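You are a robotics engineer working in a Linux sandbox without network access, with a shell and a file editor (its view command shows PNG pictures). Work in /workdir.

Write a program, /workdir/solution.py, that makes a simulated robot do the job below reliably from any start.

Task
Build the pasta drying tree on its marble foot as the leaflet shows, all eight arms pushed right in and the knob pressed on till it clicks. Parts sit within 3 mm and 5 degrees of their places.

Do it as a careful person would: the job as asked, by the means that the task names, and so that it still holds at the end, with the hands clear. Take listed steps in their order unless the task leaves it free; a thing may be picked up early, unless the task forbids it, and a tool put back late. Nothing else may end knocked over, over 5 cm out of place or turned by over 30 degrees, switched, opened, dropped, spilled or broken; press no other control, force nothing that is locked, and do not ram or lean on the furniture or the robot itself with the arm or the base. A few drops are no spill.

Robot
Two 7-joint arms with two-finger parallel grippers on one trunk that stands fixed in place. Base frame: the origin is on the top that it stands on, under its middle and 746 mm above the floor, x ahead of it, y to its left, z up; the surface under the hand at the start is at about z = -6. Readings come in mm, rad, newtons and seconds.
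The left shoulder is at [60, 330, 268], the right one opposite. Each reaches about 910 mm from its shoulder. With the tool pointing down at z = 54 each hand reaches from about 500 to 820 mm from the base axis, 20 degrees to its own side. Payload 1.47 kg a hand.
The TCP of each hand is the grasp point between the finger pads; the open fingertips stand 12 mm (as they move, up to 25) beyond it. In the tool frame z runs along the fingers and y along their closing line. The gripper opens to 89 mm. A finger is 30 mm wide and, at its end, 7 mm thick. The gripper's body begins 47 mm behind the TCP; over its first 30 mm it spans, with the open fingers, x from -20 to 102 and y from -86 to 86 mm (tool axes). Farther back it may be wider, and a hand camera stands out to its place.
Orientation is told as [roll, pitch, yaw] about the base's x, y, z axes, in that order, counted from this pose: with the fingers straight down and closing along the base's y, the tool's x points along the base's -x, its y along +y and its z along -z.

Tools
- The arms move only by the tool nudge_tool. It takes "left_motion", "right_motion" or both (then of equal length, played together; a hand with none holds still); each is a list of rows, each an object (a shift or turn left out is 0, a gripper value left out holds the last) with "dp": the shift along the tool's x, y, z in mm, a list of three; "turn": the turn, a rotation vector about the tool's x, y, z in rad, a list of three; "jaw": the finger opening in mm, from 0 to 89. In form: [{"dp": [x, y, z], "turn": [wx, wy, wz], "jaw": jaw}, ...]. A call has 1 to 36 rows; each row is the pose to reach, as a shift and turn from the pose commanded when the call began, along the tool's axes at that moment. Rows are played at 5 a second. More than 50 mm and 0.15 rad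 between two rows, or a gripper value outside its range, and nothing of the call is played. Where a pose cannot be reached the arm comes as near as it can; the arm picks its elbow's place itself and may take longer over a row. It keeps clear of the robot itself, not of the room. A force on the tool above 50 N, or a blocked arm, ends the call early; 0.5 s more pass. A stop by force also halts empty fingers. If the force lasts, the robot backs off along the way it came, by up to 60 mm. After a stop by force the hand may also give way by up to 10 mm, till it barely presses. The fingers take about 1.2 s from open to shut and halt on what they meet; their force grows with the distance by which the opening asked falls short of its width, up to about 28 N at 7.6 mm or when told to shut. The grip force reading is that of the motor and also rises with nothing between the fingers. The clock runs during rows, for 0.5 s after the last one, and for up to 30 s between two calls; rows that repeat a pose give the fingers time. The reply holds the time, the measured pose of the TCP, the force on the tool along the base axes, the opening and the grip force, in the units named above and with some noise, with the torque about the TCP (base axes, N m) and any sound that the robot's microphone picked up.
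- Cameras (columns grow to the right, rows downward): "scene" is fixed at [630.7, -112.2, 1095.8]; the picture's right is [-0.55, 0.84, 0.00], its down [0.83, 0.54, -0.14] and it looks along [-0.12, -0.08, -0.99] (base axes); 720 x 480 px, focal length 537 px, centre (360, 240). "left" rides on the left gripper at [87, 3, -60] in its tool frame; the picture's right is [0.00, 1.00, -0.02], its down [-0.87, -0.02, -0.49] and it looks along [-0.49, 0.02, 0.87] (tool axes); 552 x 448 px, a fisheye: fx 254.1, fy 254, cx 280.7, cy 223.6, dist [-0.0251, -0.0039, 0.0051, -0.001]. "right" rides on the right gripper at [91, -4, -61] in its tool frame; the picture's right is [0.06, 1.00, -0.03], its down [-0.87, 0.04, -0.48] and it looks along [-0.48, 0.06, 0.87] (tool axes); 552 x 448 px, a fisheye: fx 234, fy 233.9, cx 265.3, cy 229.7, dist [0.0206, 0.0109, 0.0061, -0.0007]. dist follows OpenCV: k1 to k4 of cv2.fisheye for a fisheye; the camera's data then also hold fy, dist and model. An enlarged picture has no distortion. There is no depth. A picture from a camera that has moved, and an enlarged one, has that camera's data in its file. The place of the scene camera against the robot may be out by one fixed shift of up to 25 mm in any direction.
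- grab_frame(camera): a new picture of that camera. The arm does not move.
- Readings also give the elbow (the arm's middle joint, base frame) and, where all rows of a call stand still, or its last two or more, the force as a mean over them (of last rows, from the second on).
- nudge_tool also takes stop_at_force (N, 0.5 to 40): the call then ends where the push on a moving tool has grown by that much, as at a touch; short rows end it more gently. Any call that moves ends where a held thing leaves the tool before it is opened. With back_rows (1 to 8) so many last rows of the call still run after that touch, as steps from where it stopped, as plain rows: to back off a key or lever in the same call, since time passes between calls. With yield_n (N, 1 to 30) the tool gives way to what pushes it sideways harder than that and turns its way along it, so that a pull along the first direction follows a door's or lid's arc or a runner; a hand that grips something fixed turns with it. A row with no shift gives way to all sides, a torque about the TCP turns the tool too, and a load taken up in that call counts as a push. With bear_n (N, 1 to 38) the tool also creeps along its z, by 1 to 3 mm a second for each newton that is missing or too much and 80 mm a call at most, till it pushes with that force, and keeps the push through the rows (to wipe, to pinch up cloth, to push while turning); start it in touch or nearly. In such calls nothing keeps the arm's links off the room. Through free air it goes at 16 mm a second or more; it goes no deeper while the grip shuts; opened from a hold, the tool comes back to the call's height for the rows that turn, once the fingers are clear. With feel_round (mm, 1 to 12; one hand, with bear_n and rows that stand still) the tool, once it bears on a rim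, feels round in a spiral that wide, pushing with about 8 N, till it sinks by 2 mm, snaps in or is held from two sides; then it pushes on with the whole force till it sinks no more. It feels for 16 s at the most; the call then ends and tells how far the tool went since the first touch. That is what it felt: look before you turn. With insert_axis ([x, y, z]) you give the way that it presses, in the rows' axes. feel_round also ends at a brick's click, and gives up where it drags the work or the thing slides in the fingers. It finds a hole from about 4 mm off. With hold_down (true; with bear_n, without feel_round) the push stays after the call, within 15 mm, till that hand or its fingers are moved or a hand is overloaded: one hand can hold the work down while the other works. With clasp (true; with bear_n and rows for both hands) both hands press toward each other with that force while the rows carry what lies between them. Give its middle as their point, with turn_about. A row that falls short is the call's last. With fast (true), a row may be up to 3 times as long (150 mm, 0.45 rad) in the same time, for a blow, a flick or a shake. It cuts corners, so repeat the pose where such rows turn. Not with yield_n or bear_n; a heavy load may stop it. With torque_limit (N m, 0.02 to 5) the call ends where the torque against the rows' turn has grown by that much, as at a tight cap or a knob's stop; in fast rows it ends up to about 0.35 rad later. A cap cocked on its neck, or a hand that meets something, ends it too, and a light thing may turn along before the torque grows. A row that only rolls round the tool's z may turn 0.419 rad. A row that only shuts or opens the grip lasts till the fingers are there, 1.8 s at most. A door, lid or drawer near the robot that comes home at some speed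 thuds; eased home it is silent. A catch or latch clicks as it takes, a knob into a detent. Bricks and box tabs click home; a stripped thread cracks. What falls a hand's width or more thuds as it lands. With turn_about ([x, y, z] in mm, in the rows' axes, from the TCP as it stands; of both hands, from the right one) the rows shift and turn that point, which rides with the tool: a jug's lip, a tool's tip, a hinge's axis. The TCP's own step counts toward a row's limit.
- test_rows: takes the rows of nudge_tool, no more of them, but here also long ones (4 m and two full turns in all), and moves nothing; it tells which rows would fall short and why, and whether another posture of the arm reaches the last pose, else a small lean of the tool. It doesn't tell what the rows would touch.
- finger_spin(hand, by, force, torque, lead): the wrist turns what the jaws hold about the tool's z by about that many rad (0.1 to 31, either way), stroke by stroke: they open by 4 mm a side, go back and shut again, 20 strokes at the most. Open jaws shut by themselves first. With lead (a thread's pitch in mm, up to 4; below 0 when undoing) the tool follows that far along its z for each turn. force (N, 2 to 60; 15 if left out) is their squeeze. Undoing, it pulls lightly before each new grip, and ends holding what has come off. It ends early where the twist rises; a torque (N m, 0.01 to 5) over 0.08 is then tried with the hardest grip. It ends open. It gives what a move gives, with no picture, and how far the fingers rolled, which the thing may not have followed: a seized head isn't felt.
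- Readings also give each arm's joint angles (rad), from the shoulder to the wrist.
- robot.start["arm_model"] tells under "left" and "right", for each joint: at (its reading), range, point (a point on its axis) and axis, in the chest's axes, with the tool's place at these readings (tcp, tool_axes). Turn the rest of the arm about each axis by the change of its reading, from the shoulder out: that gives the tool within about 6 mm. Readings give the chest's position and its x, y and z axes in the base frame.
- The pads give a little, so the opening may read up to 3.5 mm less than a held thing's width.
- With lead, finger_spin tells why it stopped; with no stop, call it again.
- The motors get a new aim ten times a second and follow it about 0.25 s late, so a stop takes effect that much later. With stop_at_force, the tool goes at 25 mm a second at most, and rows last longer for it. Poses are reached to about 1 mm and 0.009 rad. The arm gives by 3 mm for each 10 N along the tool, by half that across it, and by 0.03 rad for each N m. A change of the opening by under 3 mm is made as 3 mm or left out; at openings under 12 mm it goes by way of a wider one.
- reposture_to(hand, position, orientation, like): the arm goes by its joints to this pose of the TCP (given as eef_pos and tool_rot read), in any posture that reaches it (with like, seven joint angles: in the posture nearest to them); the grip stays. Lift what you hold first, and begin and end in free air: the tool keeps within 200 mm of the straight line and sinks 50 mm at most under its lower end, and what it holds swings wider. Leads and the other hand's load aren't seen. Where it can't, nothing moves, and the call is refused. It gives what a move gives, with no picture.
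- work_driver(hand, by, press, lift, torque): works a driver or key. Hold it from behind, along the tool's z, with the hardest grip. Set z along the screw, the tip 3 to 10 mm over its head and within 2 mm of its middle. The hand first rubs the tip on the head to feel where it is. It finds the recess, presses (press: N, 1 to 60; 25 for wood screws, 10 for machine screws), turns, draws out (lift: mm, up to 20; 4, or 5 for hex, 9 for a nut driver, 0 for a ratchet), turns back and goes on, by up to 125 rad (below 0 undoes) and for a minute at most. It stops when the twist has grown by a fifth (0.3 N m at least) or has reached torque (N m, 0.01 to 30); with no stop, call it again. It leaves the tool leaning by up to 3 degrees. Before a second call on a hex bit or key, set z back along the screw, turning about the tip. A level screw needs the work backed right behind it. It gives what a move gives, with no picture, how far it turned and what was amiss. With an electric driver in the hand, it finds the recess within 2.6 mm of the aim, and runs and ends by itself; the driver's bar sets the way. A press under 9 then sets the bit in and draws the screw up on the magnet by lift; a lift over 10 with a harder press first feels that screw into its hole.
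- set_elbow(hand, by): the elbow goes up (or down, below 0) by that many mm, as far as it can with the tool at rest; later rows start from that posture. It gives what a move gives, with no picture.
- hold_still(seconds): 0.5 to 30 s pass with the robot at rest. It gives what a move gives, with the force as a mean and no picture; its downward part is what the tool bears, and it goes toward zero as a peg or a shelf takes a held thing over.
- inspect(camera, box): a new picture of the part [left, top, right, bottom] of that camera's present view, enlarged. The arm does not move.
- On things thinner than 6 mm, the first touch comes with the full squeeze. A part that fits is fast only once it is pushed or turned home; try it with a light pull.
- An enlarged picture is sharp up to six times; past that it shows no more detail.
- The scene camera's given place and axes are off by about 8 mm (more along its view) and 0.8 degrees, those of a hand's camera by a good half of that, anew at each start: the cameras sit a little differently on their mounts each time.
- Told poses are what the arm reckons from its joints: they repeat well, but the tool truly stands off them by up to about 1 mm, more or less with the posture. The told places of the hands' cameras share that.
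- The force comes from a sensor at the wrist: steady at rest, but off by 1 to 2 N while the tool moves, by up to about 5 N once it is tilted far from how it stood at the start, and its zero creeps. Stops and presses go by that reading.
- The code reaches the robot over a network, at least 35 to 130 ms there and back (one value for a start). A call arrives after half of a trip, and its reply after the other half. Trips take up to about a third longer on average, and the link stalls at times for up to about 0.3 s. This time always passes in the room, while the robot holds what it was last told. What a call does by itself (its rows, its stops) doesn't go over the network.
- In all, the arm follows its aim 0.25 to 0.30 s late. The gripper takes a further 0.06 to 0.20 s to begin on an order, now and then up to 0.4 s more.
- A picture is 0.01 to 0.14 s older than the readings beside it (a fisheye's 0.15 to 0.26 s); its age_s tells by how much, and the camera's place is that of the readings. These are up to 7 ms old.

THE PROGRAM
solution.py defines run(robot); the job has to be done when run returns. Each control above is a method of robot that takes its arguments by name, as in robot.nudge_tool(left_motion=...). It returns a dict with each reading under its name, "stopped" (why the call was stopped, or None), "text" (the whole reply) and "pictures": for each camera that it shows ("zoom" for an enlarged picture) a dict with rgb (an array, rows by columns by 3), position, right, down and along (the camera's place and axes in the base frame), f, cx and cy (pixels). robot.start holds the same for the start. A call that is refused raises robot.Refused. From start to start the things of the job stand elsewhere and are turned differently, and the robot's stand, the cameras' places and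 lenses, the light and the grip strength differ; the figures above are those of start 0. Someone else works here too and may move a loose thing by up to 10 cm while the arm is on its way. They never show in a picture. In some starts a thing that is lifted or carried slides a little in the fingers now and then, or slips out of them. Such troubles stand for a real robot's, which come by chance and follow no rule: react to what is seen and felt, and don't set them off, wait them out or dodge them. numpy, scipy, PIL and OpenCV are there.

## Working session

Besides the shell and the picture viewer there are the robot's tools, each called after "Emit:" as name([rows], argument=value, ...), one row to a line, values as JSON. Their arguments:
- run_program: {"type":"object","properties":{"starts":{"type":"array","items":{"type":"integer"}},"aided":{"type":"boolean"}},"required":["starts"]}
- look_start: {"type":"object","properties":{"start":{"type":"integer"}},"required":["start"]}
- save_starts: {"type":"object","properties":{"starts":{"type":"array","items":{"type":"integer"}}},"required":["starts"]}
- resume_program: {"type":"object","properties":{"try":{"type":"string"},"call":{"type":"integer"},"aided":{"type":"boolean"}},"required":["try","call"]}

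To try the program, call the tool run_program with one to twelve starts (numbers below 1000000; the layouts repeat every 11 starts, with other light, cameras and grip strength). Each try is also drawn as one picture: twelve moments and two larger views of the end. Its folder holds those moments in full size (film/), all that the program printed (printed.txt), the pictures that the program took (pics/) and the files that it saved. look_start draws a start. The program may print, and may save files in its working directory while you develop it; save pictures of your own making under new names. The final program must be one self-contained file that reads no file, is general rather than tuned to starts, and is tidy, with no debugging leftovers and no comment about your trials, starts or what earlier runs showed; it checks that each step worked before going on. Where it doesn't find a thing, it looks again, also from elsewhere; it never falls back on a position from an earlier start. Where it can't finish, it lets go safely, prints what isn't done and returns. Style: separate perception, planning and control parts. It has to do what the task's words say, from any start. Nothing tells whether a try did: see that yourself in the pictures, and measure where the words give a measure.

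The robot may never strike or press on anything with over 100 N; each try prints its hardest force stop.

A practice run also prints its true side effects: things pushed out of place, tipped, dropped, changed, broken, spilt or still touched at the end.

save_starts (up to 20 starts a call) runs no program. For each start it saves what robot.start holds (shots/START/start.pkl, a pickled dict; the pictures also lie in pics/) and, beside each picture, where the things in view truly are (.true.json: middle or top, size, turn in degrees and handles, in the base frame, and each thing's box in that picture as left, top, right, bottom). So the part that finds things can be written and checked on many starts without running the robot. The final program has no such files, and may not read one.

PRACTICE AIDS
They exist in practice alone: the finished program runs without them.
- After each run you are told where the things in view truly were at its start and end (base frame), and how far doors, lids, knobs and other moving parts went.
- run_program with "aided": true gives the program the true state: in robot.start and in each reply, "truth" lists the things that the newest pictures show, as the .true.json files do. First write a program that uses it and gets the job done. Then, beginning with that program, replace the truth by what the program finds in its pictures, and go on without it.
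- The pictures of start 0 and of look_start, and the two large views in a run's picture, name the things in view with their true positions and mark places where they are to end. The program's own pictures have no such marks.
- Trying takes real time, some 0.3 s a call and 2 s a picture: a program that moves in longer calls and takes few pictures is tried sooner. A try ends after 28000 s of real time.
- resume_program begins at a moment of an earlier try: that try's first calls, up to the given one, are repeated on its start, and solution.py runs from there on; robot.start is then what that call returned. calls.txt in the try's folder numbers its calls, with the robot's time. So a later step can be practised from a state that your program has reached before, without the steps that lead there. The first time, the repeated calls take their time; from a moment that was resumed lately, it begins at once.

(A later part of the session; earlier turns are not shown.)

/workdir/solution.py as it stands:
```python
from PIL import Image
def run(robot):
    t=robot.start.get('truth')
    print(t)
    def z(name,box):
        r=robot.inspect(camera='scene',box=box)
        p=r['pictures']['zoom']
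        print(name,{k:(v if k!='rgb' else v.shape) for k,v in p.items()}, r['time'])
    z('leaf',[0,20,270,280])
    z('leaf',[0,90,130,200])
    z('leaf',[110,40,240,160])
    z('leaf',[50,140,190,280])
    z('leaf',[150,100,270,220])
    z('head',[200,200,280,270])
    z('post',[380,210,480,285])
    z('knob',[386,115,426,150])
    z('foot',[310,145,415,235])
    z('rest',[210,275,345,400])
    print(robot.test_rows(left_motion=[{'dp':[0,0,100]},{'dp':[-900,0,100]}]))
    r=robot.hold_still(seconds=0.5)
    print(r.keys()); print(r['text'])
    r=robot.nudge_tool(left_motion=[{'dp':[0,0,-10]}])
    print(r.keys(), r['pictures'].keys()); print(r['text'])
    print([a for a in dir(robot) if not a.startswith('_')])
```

Emit:
run_program(starts=[9], aided=true)

```text
start 9: the program crashed; ended at 0 s after 1 calls; force stops 0; side effects: none; picture: runs/003_start9/film.png
truly, at the start (base frame, mm): marble foot middle [295.0, -41.0, 5.0], turned 132.0 degrees; square post middle [425.0, 112.0, 5.0], turned 41.0 degrees; round head middle [463.0, -261.0, 32.0], turned -115.0 degrees; dowel arm middle [701.0, -190.0, 10.0], turned -138.0 degrees; dowel arm middle [671.0, -158.0, 10.0], turned -138.0 degrees; dowel arm middle [642.0, -125.0, 10.0], turned -138.0 degrees; dowel arm middle [612.0, -93.0, 10.0], turned -138.0 degrees; dowel arm middle [235.0, 181.0, 10.0], turned -172.0 degrees; dowel arm middle [229.0, 224.0, 10.0], turned -172.0 degrees; dowel arm middle [222.0, 268.0, 10.0], turned -172.0 degrees; dowel arm middle [210.0, 336.0, 5.0], turned -163.0 degrees; green knob middle [112.0, 37.0, 7.0], turned 105.0 degrees; dowel rest middle [225.0, 246.0, 1.0], turned 98.0 degrees; leaflet middle [342.0, -484.0, 125.0], turned 142.0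 degrees; dowel rest middle [656.0, -142.0, 1.0], turned 132.0 degrees
truly, at the end (base frame, mm): marble foot middle [295.0, -41.0, 5.0], turned 132.0 degrees; square post middle [425.0, 112.0, 5.0], turned 41.0 degrees; round head middle [463.0, -261.0, 32.0], turned -115.0 degrees; dowel arm middle [701.0, -190.0, 10.0], turned -138.0 degrees; dowel arm middle [671.0, -158.0, 10.0], turned -138.0 degrees; dowel arm middle [642.0, -125.0, 10.0], turned -138.0 degrees; dowel arm middle [612.0, -93.0, 10.0], turned -138.0 degrees; dowel arm middle [235.0, 181.0, 10.0], turned -172.0 degrees; dowel arm middle [229.0, 224.0, 10.0], turned -172.0 degrees; dowel arm middle [222.0, 268.0, 10.0], turned -172.0 degrees; dowel arm middle [210.0, 336.0, 5.0], turned -163.0 degrees; green knob middle [112.0, 37.0, 7.0], turned 105.0 degrees; dowel rest middle [225.0, 246.0, 1.0], turned 98.0 degrees; leaflet middle [342.0, -484.0, 125.0], turned 142.0 degrees; dowel rest middle [656.0, -142.0, 1.0], turned 132.0 degrees
8.0, 19.0]}, {'name': 'square post', 'centre': [425.0, 112.0, 5.0], 'size': [27.0, 27.0, 189.0], 'yaw': 41.0, 'tilt': 90, 'foot_top_z': [-8.0, 19.0]}, {'name': 'round head', 'centre': [463.0, -261.0, 32.0], 'size': [84.0, 84.0, 81.0], 'yaw': -115.0, 'tilt': 0, 'foot_top_z': [-8.0, 73.0]}, {'name': 'dowel arm', 'centre': [701.0, -190.0, 10.0], 'size': [168.0, 11.0, 11.0], 'yaw': -138.0, 'tilt': 0, 'foot_top_z': [4.0, 16.0]}, {'name': 'dowel arm', 'centre': [671.0, -158.0, 10.0], 'size': [168.0, 11.0, 11.0], 'yaw': -138.0, 'tilt': 0, 'foot_top_z': [4.0, 16.0]}, {'name': 'dowel arm', 'centre': [642.0, -125.0, 10.0], 'size': [168.0, 11.0, 11.0], 'yaw': -138.0, 'tilt': 0, 'foot_top_z': [4.0, 16.0]}, {'name': 'dowel arm', 'centre': [612.0, -93.0, 10.0], 'size': [168.0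, 11.0, 11.0], 'yaw': -138.0, 'tilt': 0, 'foot_top_z': [4.0, 16.0]}, {'name': 'dowel arm', 'centre': [235.0, 181.0, 10.0], 'size': [168.0, 11.0, 11.0], 'yaw': -172.0, 'tilt': 0, 'foot_top_z': [4.0, 16.0]}, {'name': 'dowel arm', 'centre': [229.0, 224.0, 10.0], 'size': [168.0, 11.0, 11.0], 'yaw': -172.0, 'tilt': 0, 'foot_top_z': [4.0, 16.0]}, {'name': 'dowel arm', 'centre': [222.0, 268.0, 10.0], 'size': [168.0, 11.0, 11.0], 'yaw': -172.0, 'tilt': 0, 'foot_top_z': [4.0, 16.0]}, {'name': 'dowel arm', 'centre': [210.0, 336.0, 5.0], 'size': [168.0, 11.0, 11.0], 'yaw': -163.0, 'tilt': 6, 'foot_top_z': [-9.0, 19.0]}, {'name': 'green knob', 'centre': [112.0, 37.0, 7.0], 'size': [29.0, 29.0, 30.0], 'yaw': 105.0, 'tilt': 0, 'foot_top_z': [-8.0, 22.0]}, {'name': 'dowel rest', 'centre': [225.0, 246.0, 1.0], 'size': [168.0, 128.0, 18.0], 'yaw': 98.0, 'tilt': 0, 'foot_top_z': [-8.0, 10.0]}, {'name': 'leaflet', 'centre': [342.0, -484.0, 125.0], 'size': [423.0, 194.0, 267.0], 'yaw': 142.0, 'tilt': 0, 'foot_top_z': [-8.0, 259.0]}, {'name': 'dowel rest', 'centre': [656.0, -142.0, 1.0], 'size': [168.0, 128.0, 18.0], 'yaw': 132.0, 'tilt': 0, 'foot_top_z': [-8.0, 10.0]}]
Traceback (most recent call last):
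  File "solution.py", line 9, in run
    z('leaf',[0,20,270,280])
    ~^^^^^^^^^^^^^^^^^^^^^^^
  File "solution.py", line 8, in z
    print(name,{k:(v if k!='rgb' else v.shape) for k,v in p.items()}, r['time'])
                                                                      ~^^^^^^^^
KeyError: 'time'
```

```bash
cd /workdir; sed -i "s/, r\['time'\])/, list(r.keys()))/; s/    print(t)/    pass/" solution.py; sed -i "s/print(name,{k/name=='knob' and print(name,{k/" solution.py
```

```text
(no output)
```

Emit:
run_program(starts=[9], aided=true)

```text
start 9: the program ran to its end; ended at 3 s after 13 calls; force stops 0; side effects: none; picture: runs/004_start9/film.png
truly, at the start (base frame, mm): marble foot middle [295.0, -41.0, 5.0], turned 132.0 degrees; square post middle [425.0, 112.0, 5.0], turned 41.0 degrees; round head middle [463.0, -261.0, 32.0], turned -115.0 degrees; dowel arm middle [701.0, -190.0, 10.0], turned -138.0 degrees; dowel arm middle [671.0, -158.0, 10.0], turned -138.0 degrees; dowel arm middle [642.0, -125.0, 10.0], turned -138.0 degrees; dowel arm middle [612.0, -93.0, 10.0], turned -138.0 degrees; dowel arm middle [235.0, 181.0, 10.0], turned -172.0 degrees; dowel arm middle [229.0, 224.0, 10.0], turned -172.0 degrees; dowel arm middle [222.0, 268.0, 10.0], turned -172.0 degrees; dowel arm middle [210.0, 336.0, 5.0], turned -163.0 degrees; green knob middle [112.0, 37.0, 7.0], turned 105.0 degrees; dowel rest middle [225.0, 246.0, 1.0], turned 98.0 degrees; leaflet middle [342.0, -484.0, 125.0], turned 142.0 degrees; dowel rest middle [656.0, -142.0, 1.0], turned 132.0 degrees
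truly, at the end (base frame, mm): marble foot middle [295.0, -41.0, 5.0], turned 132.0 degrees; square post middle [425.0, 112.0, 5.0], turned 41.0 degrees; round head middle [463.0, -261.0, 32.0], turned -115.0 degrees; dowel arm middle [701.0, -190.0, 10.0], turned -138.0 degrees; dowel arm middle [671.0, -158.0, 10.0], turned -138.0 degrees; dowel arm middle [642.0, -125.0, 10.0], turned -138.0 degrees; dowel arm middle [612.0, -93.0, 10.0], turned -138.0 degrees; dowel arm middle [235.0, 181.0, 10.0], turned -172.0 degrees; dowel arm middle [229.0, 224.0, 10.0], turned -172.0 degrees; dowel arm middle [222.0, 268.0, 10.0], turned -172.0 degrees; dowel arm middle [210.0, 336.0, 5.0], turned -163.0 degrees; green knob middle [112.0, 37.0, 7.0], turned 105.0 degrees; dowel rest middle [225.0, 246.0, 1.0], turned 98.0 degrees; leaflet middle [342.0, -484.0, 125.0], turned 142.0 degrees; dowel rest middle [656.0, -142.0, 1.0], turned 132.0 degrees
656.0, -142.0, 1.0], 'size': [168.0, 128.0, 18.0], 'yaw': 132.0, 'tilt': 0, 'foot_top_z': [-8.0, 10.0]}], 'pictures': {}}
dict_keys(['stopped', 'text', 'time', 'left_eef_pos', 'left_tool_rot', 'left_wrist_force', 'left_mean force', 'left_moment', 'left_opening', 'left_grasp_force', 'left_joint angles', 'left_elbow', 'right_eef_pos', 'right_tool_rot', 'right_wrist_force', 'right_mean force', 'right_moment', 'right_opening', 'right_grasp_force', 'right_joint angles', 'right_elbow', 'chest position', 'chest axes', 'truth', 'pictures'])
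time: 2.0
left_eef_pos: [437.9, 149.7, 259.1]
left_tool_rot: [0.0, 0.0, 0.002]
left_wrist_force: [-0.2, 0.0, -0.1]
left_mean force: [0.06, -0.07, 0.02]
left_moment: [0.01, -0.03, 0.01]
left_opening: 88.7
left_grasp_force: 0.1
left_joint angles: [0.82, -0.201, -0.347, 2.152, -0.073, 1.18, -2.634]
left_elbow: [66.0, 349.9, 564.9]
right_eef_pos: [362.8, -147.3, 331.9]
right_tool_rot: [0.0, 0.0, 0.0]
right_wrist_force: [0.0, -0.1, 0.1]
right_mean force: [0.0, 0.0, -0.01]
right_moment: [0.01, 0.0, 0.0]
right_opening: 88.7
right_grasp_force: 0.1
right_joint angles: [1.021, -0.463, -0.375, 2.152, -0.166, 1.428, -2.435]
right_elbow: [30.9, -413.8, 552.1]
chest position: [0.1, 0.0, 268.2]
chest axes: [[1.0, 0.0, 0.0], [0.0, 1.0, 0.0], [0.0, 0.0, 1.0]]
dict_keys(['stopped', 'text', 'time', 'left_eef_pos', 'left_tool_rot', 'left_wrist_force', 'left_moment', 'left_opening', 'left_grasp_force', 'left_joint angles', 'left_elbow', 'right_eef_pos', 'right_tool_rot', 'right_wrist_force', 'right_moment', 'right_opening', 'right_grasp_force', 'right_joint angles', 'right_elbow', "left joints allow a turn about the tool's z of", 'chest position', 'chest axes', 'truth', 'pictures']) dict_keys([])
time: 2.8
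left_eef_pos: [437.5, 150.0, 268.9]
left_tool_rot: [0.0, 0.0, 0.002]
left_wrist_force: [0.0, -0.1, -0.4]
left_moment: [0.02, -0.01, 0.0]
left_opening: 88.7
left_grasp_force: 0.1
left_joint angles: [0.819, -0.208, -0.344, 2.131, -0.073, 1.208, -2.632]
left_elbow: [65.1, 351.0, 564.8]
right_eef_pos: [362.8, -147.3, 331.8]
right_tool_rot: [0.0, 0.0, 0.0]
right_wrist_force: [0.3, -0.2, 0.1]
right_moment: [0.03, 0.04, 0.0]
right_opening: 88.7
right_grasp_force: 0.0
right_joint angles: [1.021, -0.463, -0.375, 2.152, -0.166, 1.428, -2.435]
right_elbow: [30.9, -413.8, 552.1]
left joints allow a turn about the tool's z of: [0.349, -5.76]
chest position: [0.1, 0.0, 268.2]
chest axes: [[1.0, 0.0, 0.0], [0.0, 1.0, 0.0], [0.0, 0.0, 1.0]]
['Refused', 'start']
```

```bash
cd /workdir; ls runs/004_start9 runs/004_start9/pics; head -c 1200 runs/004_start9/printed.txt; cat runs/004_start9/calls.txt; python3 -c "
from PIL import Image
import glob
for f in sorted(glob.glob('runs/004_start9/pics/*.png')): print(f, Image.open(f).size)"
```

```text
runs/004_start9:
calls.txt
film
film.png
pics
printed.txt
solution.py

runs/004_start9/pics:
000_left.json
000_left.png
000_right.json
000_right.png
000_scene.json
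000_scene.png
001_zoom.json
001_zoom.png
002_zoom.json
002_zoom.png
003_zoom.json
003_zoom.png
004_zoom.json
004_zoom.png
005_zoom.json
005_zoom.png
006_zoom.json
006_zoom.png
007_zoom.json
007_zoom.png
008_zoom.json
008_zoom.png
009_zoom.json
009_zoom.png
010_zoom.json
010_zoom.png
knob {'position': array([1042.4,   59.3,  887.3]), 'right': array([-0.125 ,  0.9922,  0.    ]), 'down': array([ 0.8039,  0.1013, -0.5861]), 'along': array([-0.5815, -0.0732, -0.8103]), 'f': 7442.0, 'cx': -270.9, 'cy': 1714.3, 'age_s': 0.042, 'rgb': (480, 720, 3)} ['stopped', 'text', '13.72 times; it has an f, cx and cy of its own', 'truth', 'pictures']
{'stopped': None, 'text': 'left hand would fall short: row 2 (row 2: the arm is stretched; short by 591.0 mm and 0.0 rad; no clear posture reaches the last pose from here)', 'left hand would fall short': 'row 2 (row 2: the arm is stretched; short by 591.0 mm and 0.0 rad; no clear posture reaches the last pose from here)', 'truth': [{'name': 'marble foot', 'centre': [295.0, -41.0, 5.0], 'size': [178.0, 178.0, 27.0], 'yaw': 132.0, 'tilt': 0, 'foot_top_z': [-8.0, 19.0]}, {'name': 'square post', 'centre': [425.0, 112.0, 5.0], 'size': [27.0, 27.0, 189.0], 'yaw': 41.0, 'tilt': 90, 'foot_top_z': [-8.0, 19.0]}, {'name': 'round head', 'centre': [463.0, -261.0, 32.0], 'size': [84.0, 84.0, 81.0], 'yaw': -115.0, 'tilt': 0, 'foot_top_z': [-8.0, 73.0]}, {'name': 'dowel arm', 'centre': [701.0, -190.0, 10.0], 'size': [168.0, 11.0, 11.0], 'yaw': -1381 0.1 s inspect
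2 0.1 s inspect
3 0.2 s inspect
4 0.3 s inspect
5 0.4 s inspect
6 0.5 s inspect
7 0.6 s inspect
8 0.7 s inspect
9 0.8 s inspect
10 0.8 s inspect
11 0.9 s test_rows
12 2.0 s hold_still
13 2.8 s nudge_tool
runs/004_start9/pics/000_left.png (552, 448)
runs/004_start9/pics/000_right.png (552, 448)
runs/004_start9/pics/000_scene.png (720, 480)
runs/004_start9/pics/001_zoom.png (720, 480)
runs/004_start9/pics/002_zoom.png (720, 480)
runs/004_start9/pics/003_zoom.png (720, 480)
runs/004_start9/pics/004_zoom.png (720, 480)
runs/004_start9/pics/005_zoom.png (720, 480)
runs/004_start9/pics/006_zoom.png (720, 480)
runs/004_start9/pics/007_zoom.png (720, 480)
runs/004_start9/pics/008_zoom.png (720, 480)
runs/004_start9/pics/009_zoom.png (720, 480)
runs/004_start9/pics/010_zoom.png (720, 480)
```

```bash
cd /workdir; cat > sheet.py <<'E'
import sys,glob
from PIL import Image
def sheet(files,out,cols=2,w=None):
    ims=[Image.open(f).convert('RGB') if isinstance(f,str) else Image.fromarray(f) for f in files]
    if w: ims=[i.resize((w,int(i.size[1]*w/i.size[0])),Image.LANCZOS) for i in ims]
    W=max(i.size[0] for i in ims);H=max(i.size[1] for i in ims)
    rows=(len(ims)+cols-1)//cols
    s=Image.new('RGB',(W*cols,H*rows))
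    for k,i in enumerate(ims): s.paste(i,((k%cols)*W,(k//cols)*H))
    s.save(out)
if __name__=='__main__':
    sheet(sys.argv[4:],sys.argv[1],int(sys.argv[2]),int(sys.argv[3]) or None)
E
P=runs/004_start9/pics; python3 sheet.py pics/a.png 2 0 $P/00{2,3,4,5}_zoom.png;  python3 sheet.py pics/b.png 3 480 $P/00{1,6,7,8,9}_zoom.png $P/010_zoom.png
```

```text
(no output)
```

View /workdir/pics/a.png

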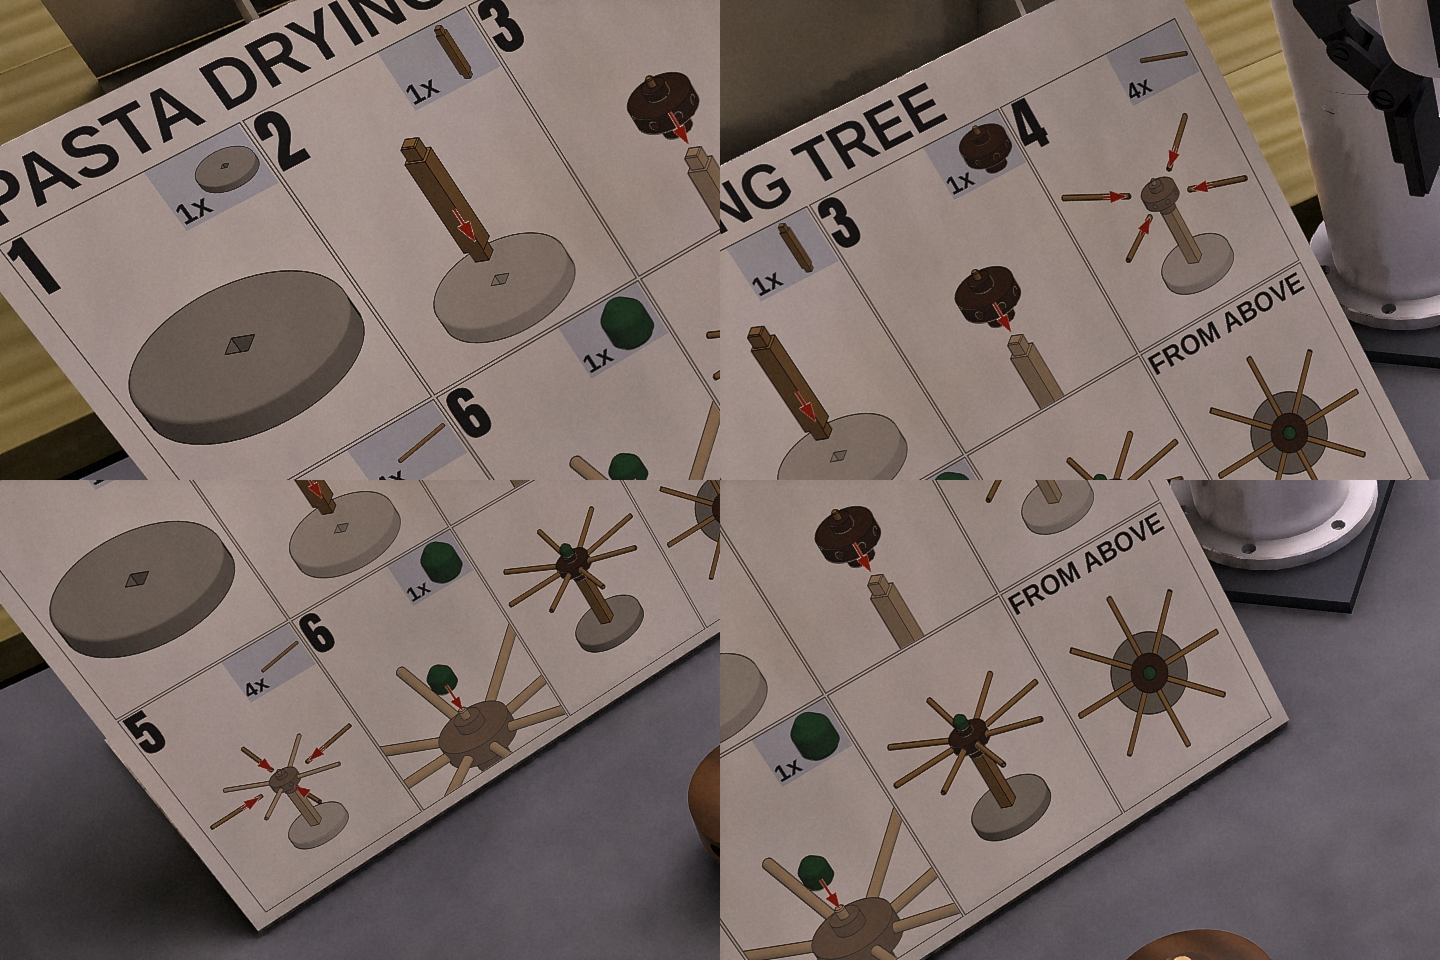

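View /workdir/pics/b.png

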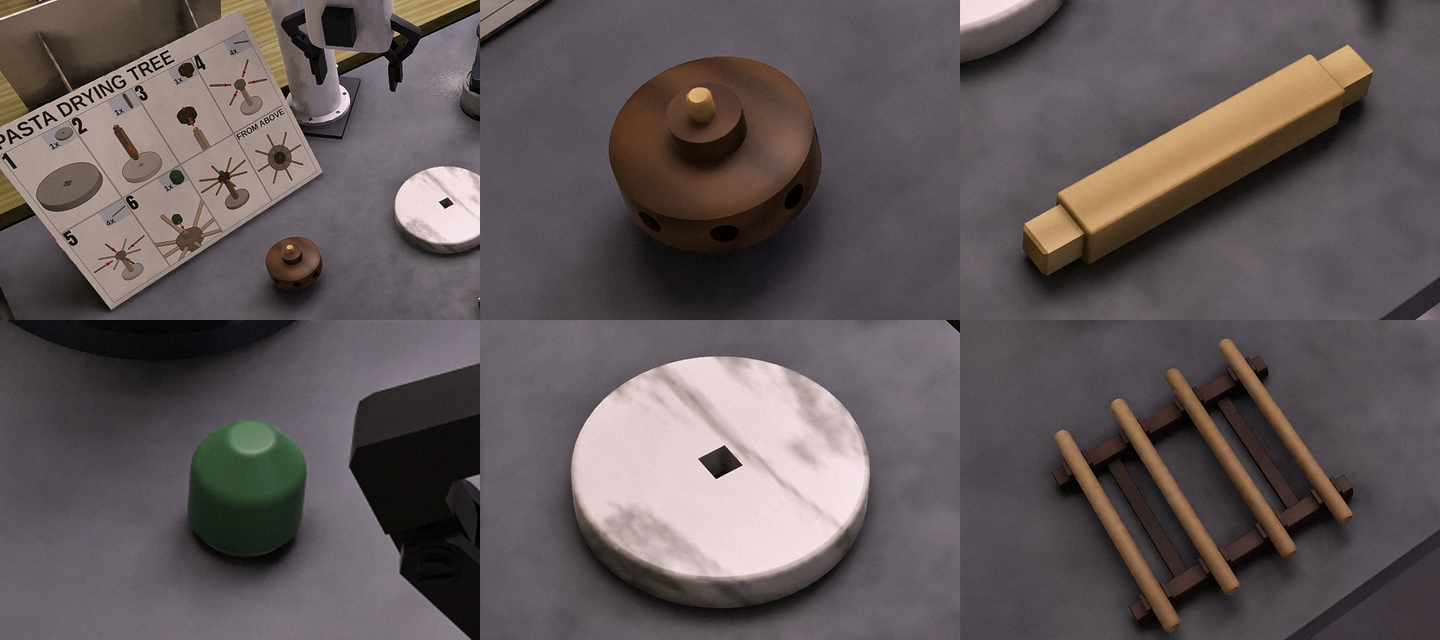

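```bash
cd /workdir; mkdir -p dev; cat > dev/lib0.py <<'E'
import numpy as np, cv2, pickle
from scipy.spatial.transform import Rotation as Rot
R0=np.diag([-1.,1.,-1.]); Z=np.array([0,0,1.])
np.set_printoptions(precision=2,suppress=True,linewidth=200)
def unit(v): v=np.asarray(v,float); return v/np.linalg.norm(v)
def rv(v): return Rot.from_rotvec(v).as_matrix()
def hdir(a): return np.array([np.cos(a),np.sin(a),0.])
def tool(az,lean=0.):
    """camera side toward azimuth az; lean>0 tips the wrist toward the camera side"""
    x=hdir(az); z=-Z; y=np.cross(z,x)
    return np.column_stack([x,y,z])@rv([0,-lean,0])
class Bot:
    def __init__(s,robot): s.r=robot; s.last=robot.start; s.truth=robot.start.get('truth')
    def upd(s,r):
        if 'left_eef_pos' in r: s.last=r
        if r.get('truth'): s.truth=r['truth']
        return r
    def pose(s,h): return np.array(s.last[h+'_eef_pos'],float), Rot.from_euler('xyz',s.last[h+'_tool_rot']).as_matrix()@R0
    def q(s,h): return np.array(s.last[h+'_joint angles'])
    def show(s,h,tag=''):
        l=s.last
        extra=[x for x in l['text'].split('\n') if not x.startswith(('left_','right_','chest','time')) and 'joints allow' not in x]
        print(tag,h,l['time'],l[h+'_eef_pos'],l[h+'_tool_rot'],'F',l.get(h+'_mean force',l[h+'_wrist_force']),'M',l[h+'_moment'],'o',l[h+'_opening'],l[h+'_grasp_force'],'q',s.q(h),extra or '')
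    def rows(s,h,p,R,step=40,rstep=0.14,n=None):
        p0,Rc=s.pose(h)
        if R is None: R=Rc
        if p is None: p=p0
        d=Rc.T@(np.asarray(p,float)-p0); w=Rot.from_matrix(Rc.T@R).as_rotvec()
        n=n or max(1,int(np.ceil(max(np.linalg.norm(d)/step,np.linalg.norm(w)/rstep))))
        return [{'dp':(d*k/n).tolist(),'turn':(w*k/n).tolist()} for k in range(1,n+1)]
    def move(s,h,p=None,R=None,step=40,rstep=0.14,jaw=None,**kw):
        rows=s.rows(h,p,R,step,rstep)
        if len(rows)>36: rows=s.rows(h,p,R,n=36)
        if jaw is not None:
            for r in rows: r['jaw']=jaw
        return s.upd(s.r.nudge_tool(**{h+'_motion':rows},**kw))
    def by(s,h,d,**kw): return s.move(h,s.pose(h)[0]+np.asarray(d,float),**kw)
    def jaw(s,h,j): return s.upd(s.r.nudge_tool(**{h+'_motion':[{'jaw':j},{'jaw':j}]}))
    def still(s,t=0.5): return s.upd(s.r.hold_still(seconds=t))
    def repost(s,h,p,R,like=None):
        e=Rot.from_matrix(R@R0).as_euler('xyz')
        kw={} if like is None else {'like':[float(x) for x in like]}
        return s.upd(s.r.reposture_to(hand=h,position=[float(x) for x in p],orientation=e.tolist(),**kw))
    def grab(s,c):
        r=s.upd(s.r.grab_frame(camera=c)); return r['pictures'][c]
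    def cam(s,c):
        p=dict(s.cam0[c])
        if c!='scene':
            t,R=s.pose(c)
            for k in('right','down','along'): p[k]=R@p[k]
            p['position']=t+R@p['position']
        return p
    def initcams(s):
        s.cam0={}
        for c in('scene','left','right'):
            p=s.r.start['pictures'].get(c) or s.grab(c)
            p={k:v for k,v in p.items() if k!='rgb'}
            if c!='scene':
                t,R=s.pose(c)
                for k in('right','down','along'): p[k]=R.T@p[k]
                p['position']=R.T@(p['position']-t)
            s.cam0[c]=p
    def zoom(s,c,P,rad):
        p=s.cam(c); u=project(p,np.array([P],float))[0]; r=p['f']*rad/np.linalg.norm(P-p['position'])
        W,H=(720,480) if c=='scene' else (552,448)
        a=W/H
        box=[max(0,u[0]-r*a),max(0,u[1]-r),min(W,u[0]+r*a),min(H,u[1]+r)]
        try: return s.upd(s.r.inspect(camera=c,box=[int(round(b)) for b in box]))['pictures']['zoom']
        except s.r.Refused as e: print('zoom refused',e)
    def T(s,name): return [t for t in s.truth if t['name']==name]
def project(p,P):
    d=(np.asarray(P,float)-p['position'])@np.column_stack([p['right'],p['down'],p['along']])
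    if p.get('model')=='fisheye':
        r=np.hypot(d[:,0],d[:,1])+1e-12; th=np.arctan2(r,d[:,2]); k=p['dist']
        td=th*(1+k[0]*th**2+k[1]*th**4+k[2]*th**6+k[3]*th**8); xy=d[:,:2]*(td/r)[:,None]
    else: xy=d[:,:2]/d[:,2:]
    return xy*[p['f'],p.get('fy',p['f'])]+[p['cx'],p['cy']]
def rays(p,uv):
    xy=(np.asarray(uv,float)-[p['cx'],p['cy']])/[p['f'],p.get('fy',p['f'])]
    if p.get('model')=='fisheye':
        td=np.hypot(*xy.T)+1e-12; th=td.copy(); k=p['dist']
        for _ in range(8): th=td/(1+k[0]*th**2+k[1]*th**4+k[2]*th**6+k[3]*th**8)
        d=np.column_stack([xy*(np.sin(th)/td)[:,None],np.cos(th)])
    else: d=np.column_stack([xy,np.ones(len(xy))])
    d=d@np.array([p['right'],p['down'],p['along']]); return d/np.linalg.norm(d,axis=1)[:,None]
def onplane(p,uv,n,c):
    d=rays(p,uv); o=np.asarray(p['position']); n=np.asarray(n,float)
    return o+d*((c-o@n)/(d@n))[:,None]
def load(f):
    import json
    from PIL import Image
    p=json.load(open(f.replace('.png','.json')))
    for k in('position','right','down','along'): p[k]=np.array(p[k],float)
    p['rgb']=np.array(Image.open(f).convert('RGB')); return p
E
cat > dev/e1.py <<'E'
def run(robot):
    b=Bot(robot); b.initcams()
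    head=np.array(b.T('round head')[0]['centre']); post=b.T('square post')[0]; foot=np.array(b.T('marble foot')[0]['centre'])
    b.move('left',[400,250,130],tool(np.pi)); b.show('left')
    b.zoom('scene',np.array([380,250,260.]),190)
    b.move('left',[400,250,130],tool(np.pi/2)); b.show('left')
    b.zoom('scene',np.array([400,250,210.]),120)
    b.jaw('left',10);b.show('left')
    b.zoom('scene',np.array([400,250,210.]),120)
    b.zoom('scene',head,55)
    b.move('right',head+[0,0,110],tool(np.pi/2)); b.show('right')
    b.grab('right')
    p=b.zoom('right',head,55); print({k:v for k,v in p.items() if k!='rgb'},p['rgb'].shape); print(b.cam('right'))
    b.move('right',head+[0,100,20],tool(np.pi/2,0.3)); b.show('right')
    b.grab('right')
    p=b.zoom('right',head,55); print({k:v for k,v in p.items() if k!='rgb'},p['rgb'].shape); print(b.cam('right'))
    b.by('right',[0,0,150])
    pc=np.array(post['centre'])
    R=tool(np.radians(131))
    b.move('left',pc+[0,0,150]-R[:,0]*40,R,jaw=89); b.show('left')
    b.grab('left'); b.zoom('left',pc,80)
E
cat dev/lib0.py dev/e1.py > solution.py
```

```text
(no output)
```

Emit:
run_program(starts=[2], aided=true)

```text
start 2: the program ran to its end; ended at 17 s after 17 calls; force stops 0; side effects: none; picture: runs/005_start2/film.png
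truly, at the start (base frame, mm): marble foot middle [366.0, -98.0, 6.0], turned 26.0 degrees; square post middle [376.0, 114.0, 6.0], turned 41.0 degrees; round head middle [484.0, -317.0, 30.0], turned 143.0 degrees; dowel arm middle [678.0, -294.0, 10.0], turned -135.0 degrees; dowel arm middle [664.0, -272.0, 10.0], turned -135.0 degrees; dowel arm middle [623.0, -239.0, 10.0], turned -135.0 degrees; dowel arm middle [595.0, -211.0, 10.0], turned -135.0 degrees; dowel arm middle [224.0, 126.0, 10.0], turned -139.0 degrees; dowel arm middle [198.0, 156.0, 10.0], turned -139.0 degrees; dowel arm middle [172.0, 186.0, 10.0], turned -139.0 degrees; dowel arm middle [138.0, 232.0, 6.0], turned -145.0 degrees; green knob middle [182.0, -158.0, 8.0], turned 26.0 degrees; dowel rest middle [636.0, -253.0, 2.0], turned 135.0 degrees; leaflet middle [335.0, -579.0, 124.0], turned 128.0 degrees; dowel rest middle [185.0, 171.0, 2.0], turned 131.0 degrees
truly, at the end (base frame, mm): marble foot middle [366.0, -98.0, 6.0], turned 26.0 degrees; square post middle [376.0, 114.0, 6.0], turned 41.0 degrees; round head middle [484.0, -317.0, 30.0], turned 143.0 degrees; dowel arm middle [678.0, -294.0, 10.0], turned -135.0 degrees; dowel arm middle [664.0, -272.0, 10.0], turned -135.0 degrees; dowel arm middle [623.0, -239.0, 10.0], turned -135.0 degrees; dowel arm middle [595.0, -211.0, 10.0], turned -135.0 degrees; dowel arm middle [224.0, 126.0, 10.0], turned -139.0 degrees; dowel arm middle [198.0, 156.0, 10.0], turned -139.0 degrees; dowel arm middle [172.0, 186.0, 10.0], turned -139.0 degrees; dowel arm middle [138.0, 232.0, 6.0], turned -145.0 degrees; green knob middle [182.0, -158.0, 8.0], turned 26.0 degrees; dowel rest middle [636.0, -253.0, 2.0], turned 135.0 degrees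; dowel rest middle [185.0, 171.0, 2.0], turned 131.0 degrees; leaflet middle [335.0, -579.0, 124.0], turned 128.0 degrees
 left 1.8 [399.4, 250.3, 130.4] [-0.002, -0.002, -0.002] F [0.2, 0.2, -0.2] M [-0.02, 0.03, 0.0] o 88.8 0.1 q [ 0.29 -0.26 -0.06  2.62 -0.02  0.78 -2.9 ] 
 left 5.3 [399.4, 250.4, 130.5] [0.0, 0.0, -1.191] F [0.0, -0.4, -0.1] M [0.06, 0.0, 0.0] o 88.8 0.0 q [ 2.03 -2.02 -1.07  2.47 -1.49  2.23 -3.06] ['left hand out of reach, approached as far as the arm can: row 10 (row 10: joint 2, 7 at its end (1 is at the shoulder); short by 1.0 mm and 0.122 rad)']
 left 8.2 [399.4, 249.6, 130.3] [0.0, 0.002, -1.191] F [-0.02, -0.45, -0.13] M [0.06, -0.01, 0.0] o 9.2 0.0 q [ 2.04 -2.02 -1.07  2.47 -1.49  2.22 -3.06] 
 right 11.4 [483.6, -317.5, 139.9] [0.0, -0.004, -1.571] F [0.2, 0.1, -0.1] M [0.01, 0.03, 0.0] o 88.8 0.1 q [ 1.4  -0.14 -1.35  2.34 -0.19  0.84 -1.4 ] 
{'position': array([ 485.1, -224. ,  206.9]), 'right': array([0.99, 0.1 , 0.01]), 'down': array([ 0.09, -0.89,  0.45]), 'along': array([ 0.06, -0.45, -0.89]), 'f': 759.9, 'cx': 330.6, 'cy': 261.2, 'age_s': 0.222} (552, 552, 3)
{'position': array([ 484.84, -223.96,  206.61]), 'right': array([0.99, 0.1 , 0.01]), 'down': array([ 0.09, -0.89,  0.45]), 'along': array([ 0.06, -0.45, -0.89]), 'f': 233.3, 'cx': 273.6, 'cy': 224.6, 'fy': 233.2, 'dist': array([ 0.01,  0.02,  0.  , -0.  ]), 'model': 'fisheye', 'age_s': 0.222}
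 right 13.1 [484.7, -216.6, 50.0] [-0.004, -0.299, -1.576] F [0.0, -0.5, 0.9] M [0.12, 0.0, 0.0] o 88.8 0.2 q [ 1.37  0.51 -1.    2.25  0.23  0.73 -1.35] 
{'position': array([ 486.4, -107.1,   86.7]), 'right': array([ 0.99,  0.1 , -0.02]), 'down': array([ 0.08, -0.72,  0.69]), 'along': array([ 0.05, -0.68, -0.73]), 'f': 669.8, 'cx': 375.1, 'cy': -184.0, 'age_s': 0.231} (552, 552, 3)
{'position': array([ 486.75, -107.72,   86.63]), 'right': array([ 1.  ,  0.09, -0.02]), 'down': array([ 0.08, -0.72,  0.69]), 'along': array([ 0.05, -0.69, -0.73]), 'f': 233.3, 'cx': 273.6, 'cy': 224.6, 'fy': 233.2, 'dist': array([ 0.01,  0.02,  0.  , -0.  ]), 'model': 'fisheye', 'age_s': 0.222}
 left 17.2 [402.6, 84.9, 156.0] [0.0, 0.005, -0.855] F [-0.4, -0.3, 0.0] M [0.06, -0.07, 0.0] o 88.8 0.1 q [ 2.47 -1.62 -1.18  2.2  -1.37  1.92 -2.44]
```

```bash
cd /workdir; P=runs/005_start2/pics; ls $P/*.png; F=($(ls $P/*zoom.png)); python3 sheet.py pics/a.png 2 0 ${F[@]:0:4}; python3 sheet.py pics/b.png 3 0 $(ls $P/*.png | tail -6)
```

```text
runs/005_start2/pics/000_left.png
runs/005_start2/pics/000_right.png
runs/005_start2/pics/000_scene.png
runs/005_start2/pics/002_zoom.png
runs/005_start2/pics/005_zoom.png
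runs/005_start2/pics/007_zoom.png
runs/005_start2/pics/008_zoom.png
runs/005_start2/pics/011_right.png
runs/005_start2/pics/012_zoom.png
runs/005_start2/pics/014_right.png
runs/005_start2/pics/015_zoom.png
runs/005_start2/pics/019_left.png
runs/005_start2/pics/020_zoom.png
```

View /workdir/pics/a.png

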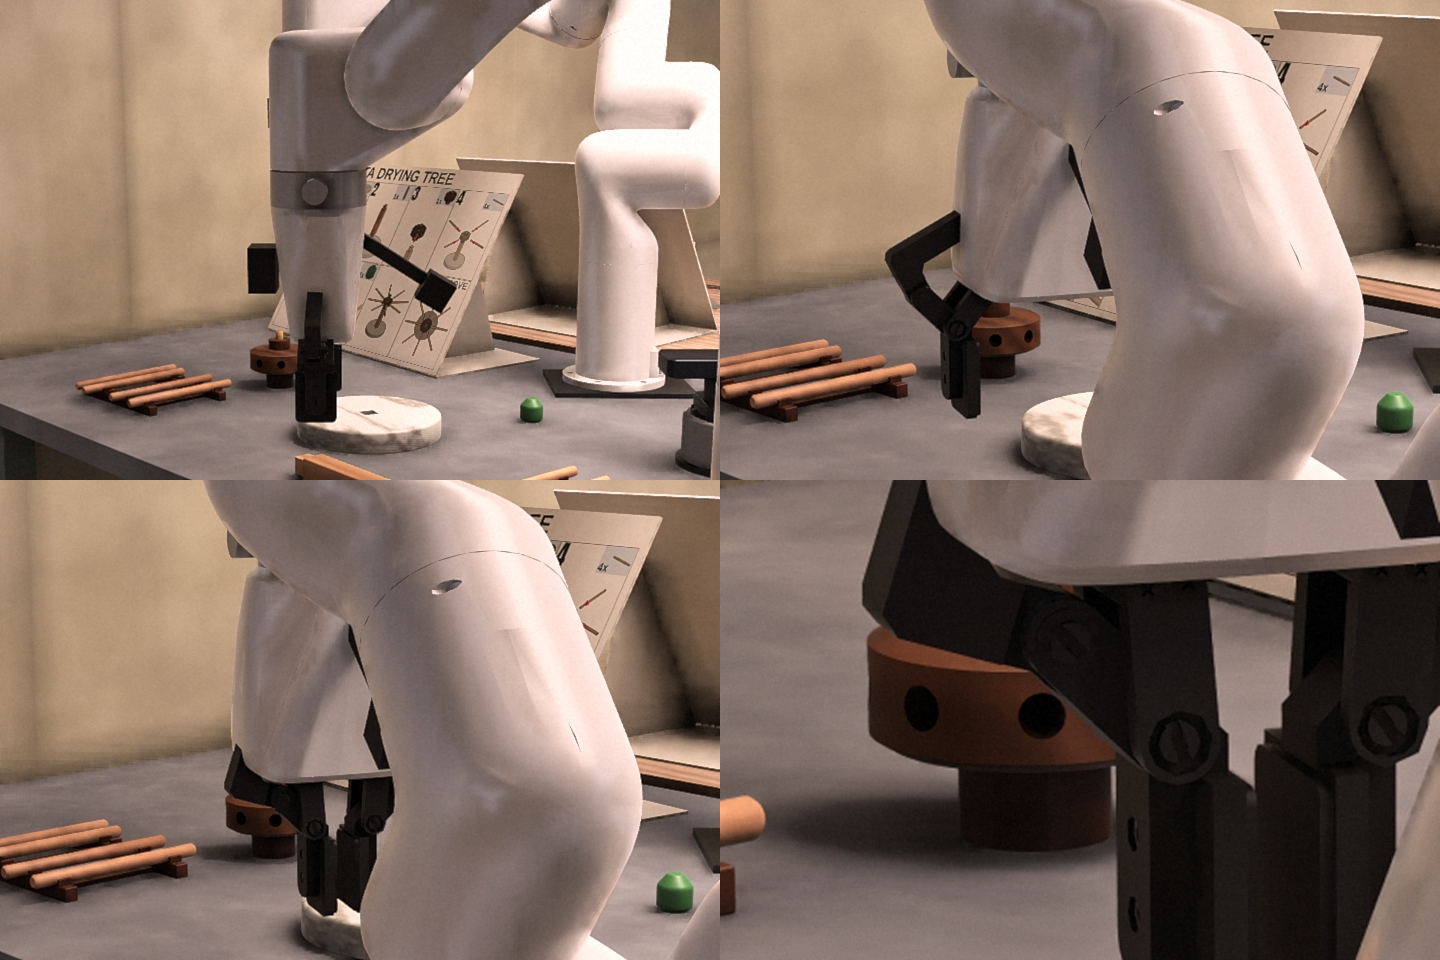

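View /workdir/pics/b.png

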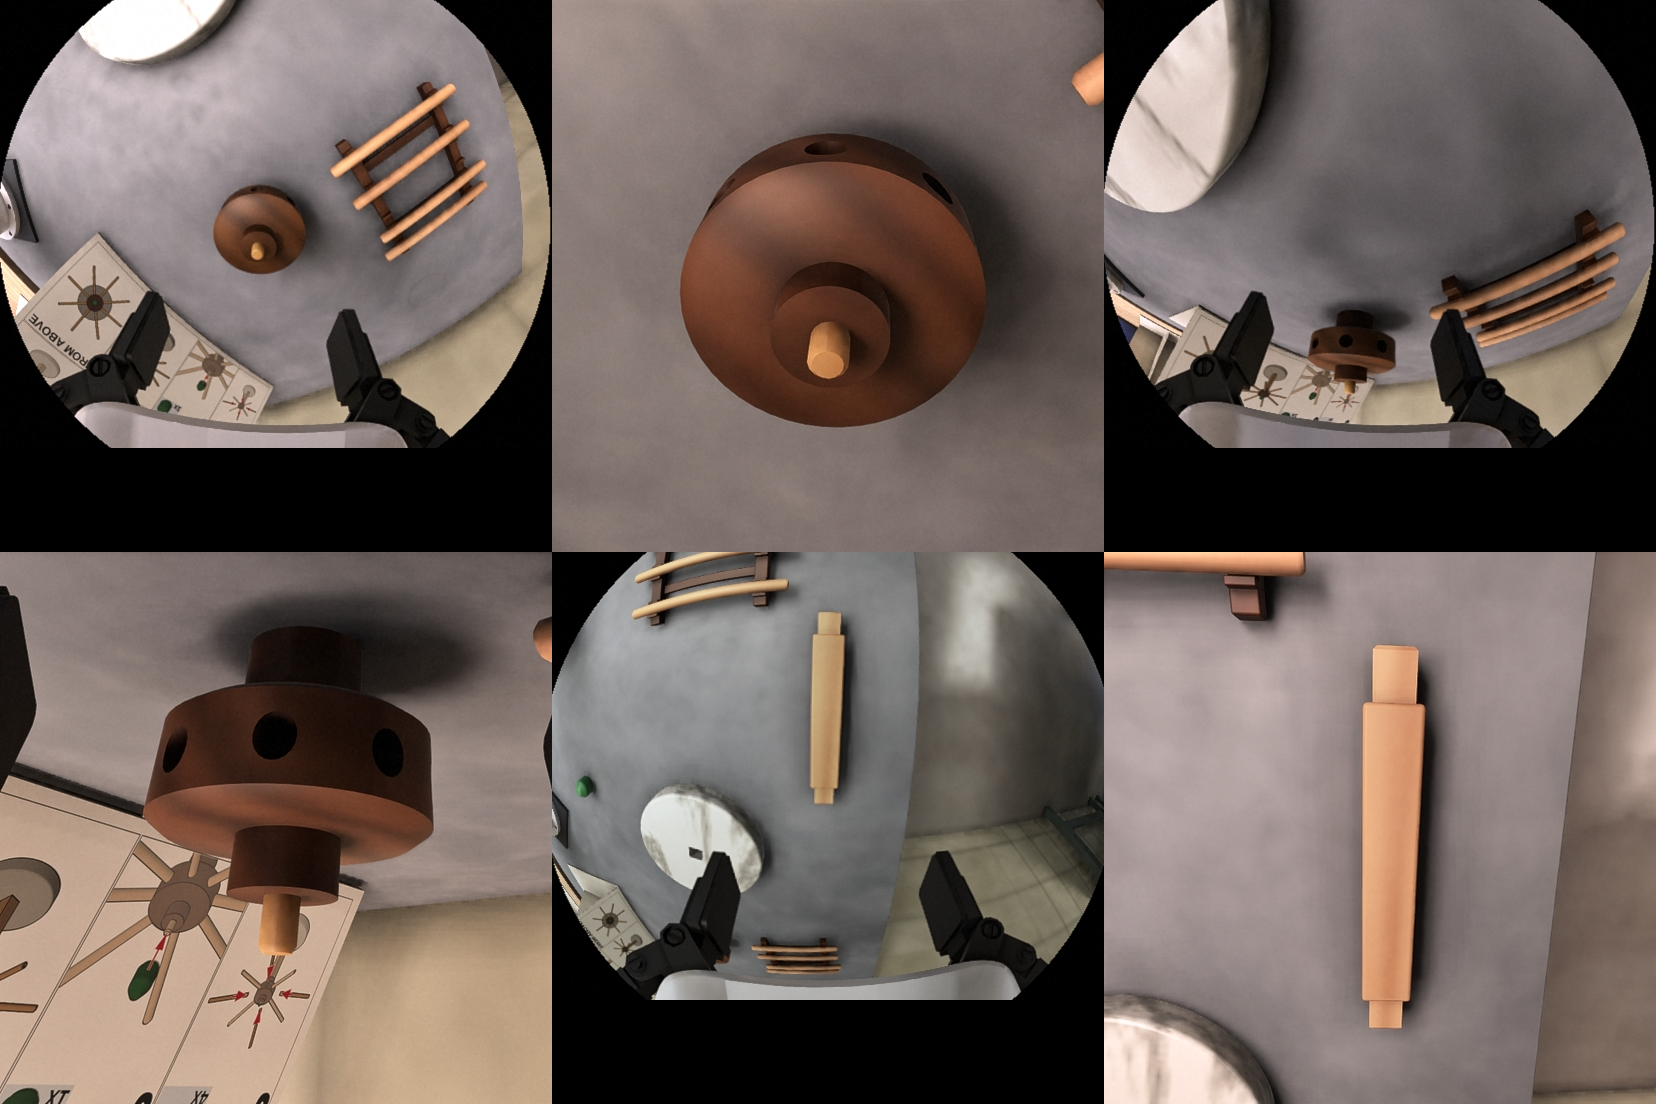

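```bash
cd /workdir; cat > dev/m1.py <<'E'
import sys; sys.path.insert(0,'dev')
from lib0 import *
from PIL import Image
P='runs/005_start2/pics/'
p=load(P+'020_zoom.png')
# post: image coords in tile (offset 1104,552)
o=np.array([1104,552])
top=onplane(p,np.array([[1363,703],[1425,704],[1410,1000],[1362,999]])-o,Z,18.)
print(top, np.linalg.norm(top[0]-top[1]),np.linalg.norm(top[2]-top[3]),np.linalg.norm(top[1]-top[2]))
t=onplane(p,np.array([[1373,646],[1418,646],[1402,1027],[1369,1027]])-o,Z,15.)
print(t,np.linalg.norm(t[0]-t[1]),np.linalg.norm(t[2]-t[3]),np.linalg.norm(t[1]-t[2]))
print('tenons',np.linalg.norm((t[:2].mean(0)-top[:2].mean(0))[:2]),np.linalg.norm((t[2:].mean(0)-top[2:].mean(0))[:2]))
# gripper side view
p=load(P+'002_zoom.png')
for n,u in dict(tipL=(296,421),tipR=(335,421),bodyL=(282,340),bodyR=(352,340),boxL=(248,244),boxB=(248,292),flL=(270,207),flR=(365,207),l6top=(272,32),camA=(432,268),camB=(456,286),camC=(440,311),camD=(415,297),stick=(364,240),j6=(385,87),l6bot=(365,172),j6r=(470,85)).items():
    print(n,onplane(p,[u],[0,1,0],250)[0]-[399.4,250.3,130.4])
ims=[]
for f in ('012_zoom.png','015_zoom.png'):
    p=load(P+f); im=(255*(p['rgb']/255.)**0.6).astype(np.uint8); im=cv2.resize(im,None,fx=1.5,fy=1.5,interpolation=cv2.INTER_CUBIC)
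    ims.append(im)
Image.fromarray(np.hstack(ims)).save('pics/a.png')
E
python3 dev/m1.py
```

```text
[[327.45 154.5   18.  ]
 [344.41 169.76  18.  ]
 [426.4   75.45  18.  ]
 [408.64  60.4   18.  ]] 22.809254003333557 23.277800966149087 124.97130119573377
[[318.34 170.28  15.  ]
 [330.08 181.22  15.  ]
 [435.48  60.26  15.  ]
 [422.95  49.18  15.  ]] 16.048513809669537 16.72674913288418 160.43880481946678
tenons 17.97205818818611 17.639585055161103
tipL [ 31.57  -0.3  -19.33]
tipR [ -0.24  -0.3  -18.67]
bodyL [42.9  -0.3  47.87]
bodyR [-13.42  -0.3   48.73]
boxL [ 69.88  -0.3  125.27]
boxB [70.16 -0.3  86.66]
flL [ 52.21  -0.3  154.75]
flR [-22.62  -0.3  155.26]
l6top [ 50.16  -0.3  288.84]
camA [-75.91  -0.3  107.61]
camB [-95.06  -0.3   93.49]
camC [-82.98  -0.3   73.28]
camD [-63.02  -0.3   84.28]
stick [-22.12  -0.3  129.28]
j6 [-36.91  -0.3  247.45]
l6bot [-22.3   -0.3  182.51]
j6r [-101.68   -0.3   248.91]
```

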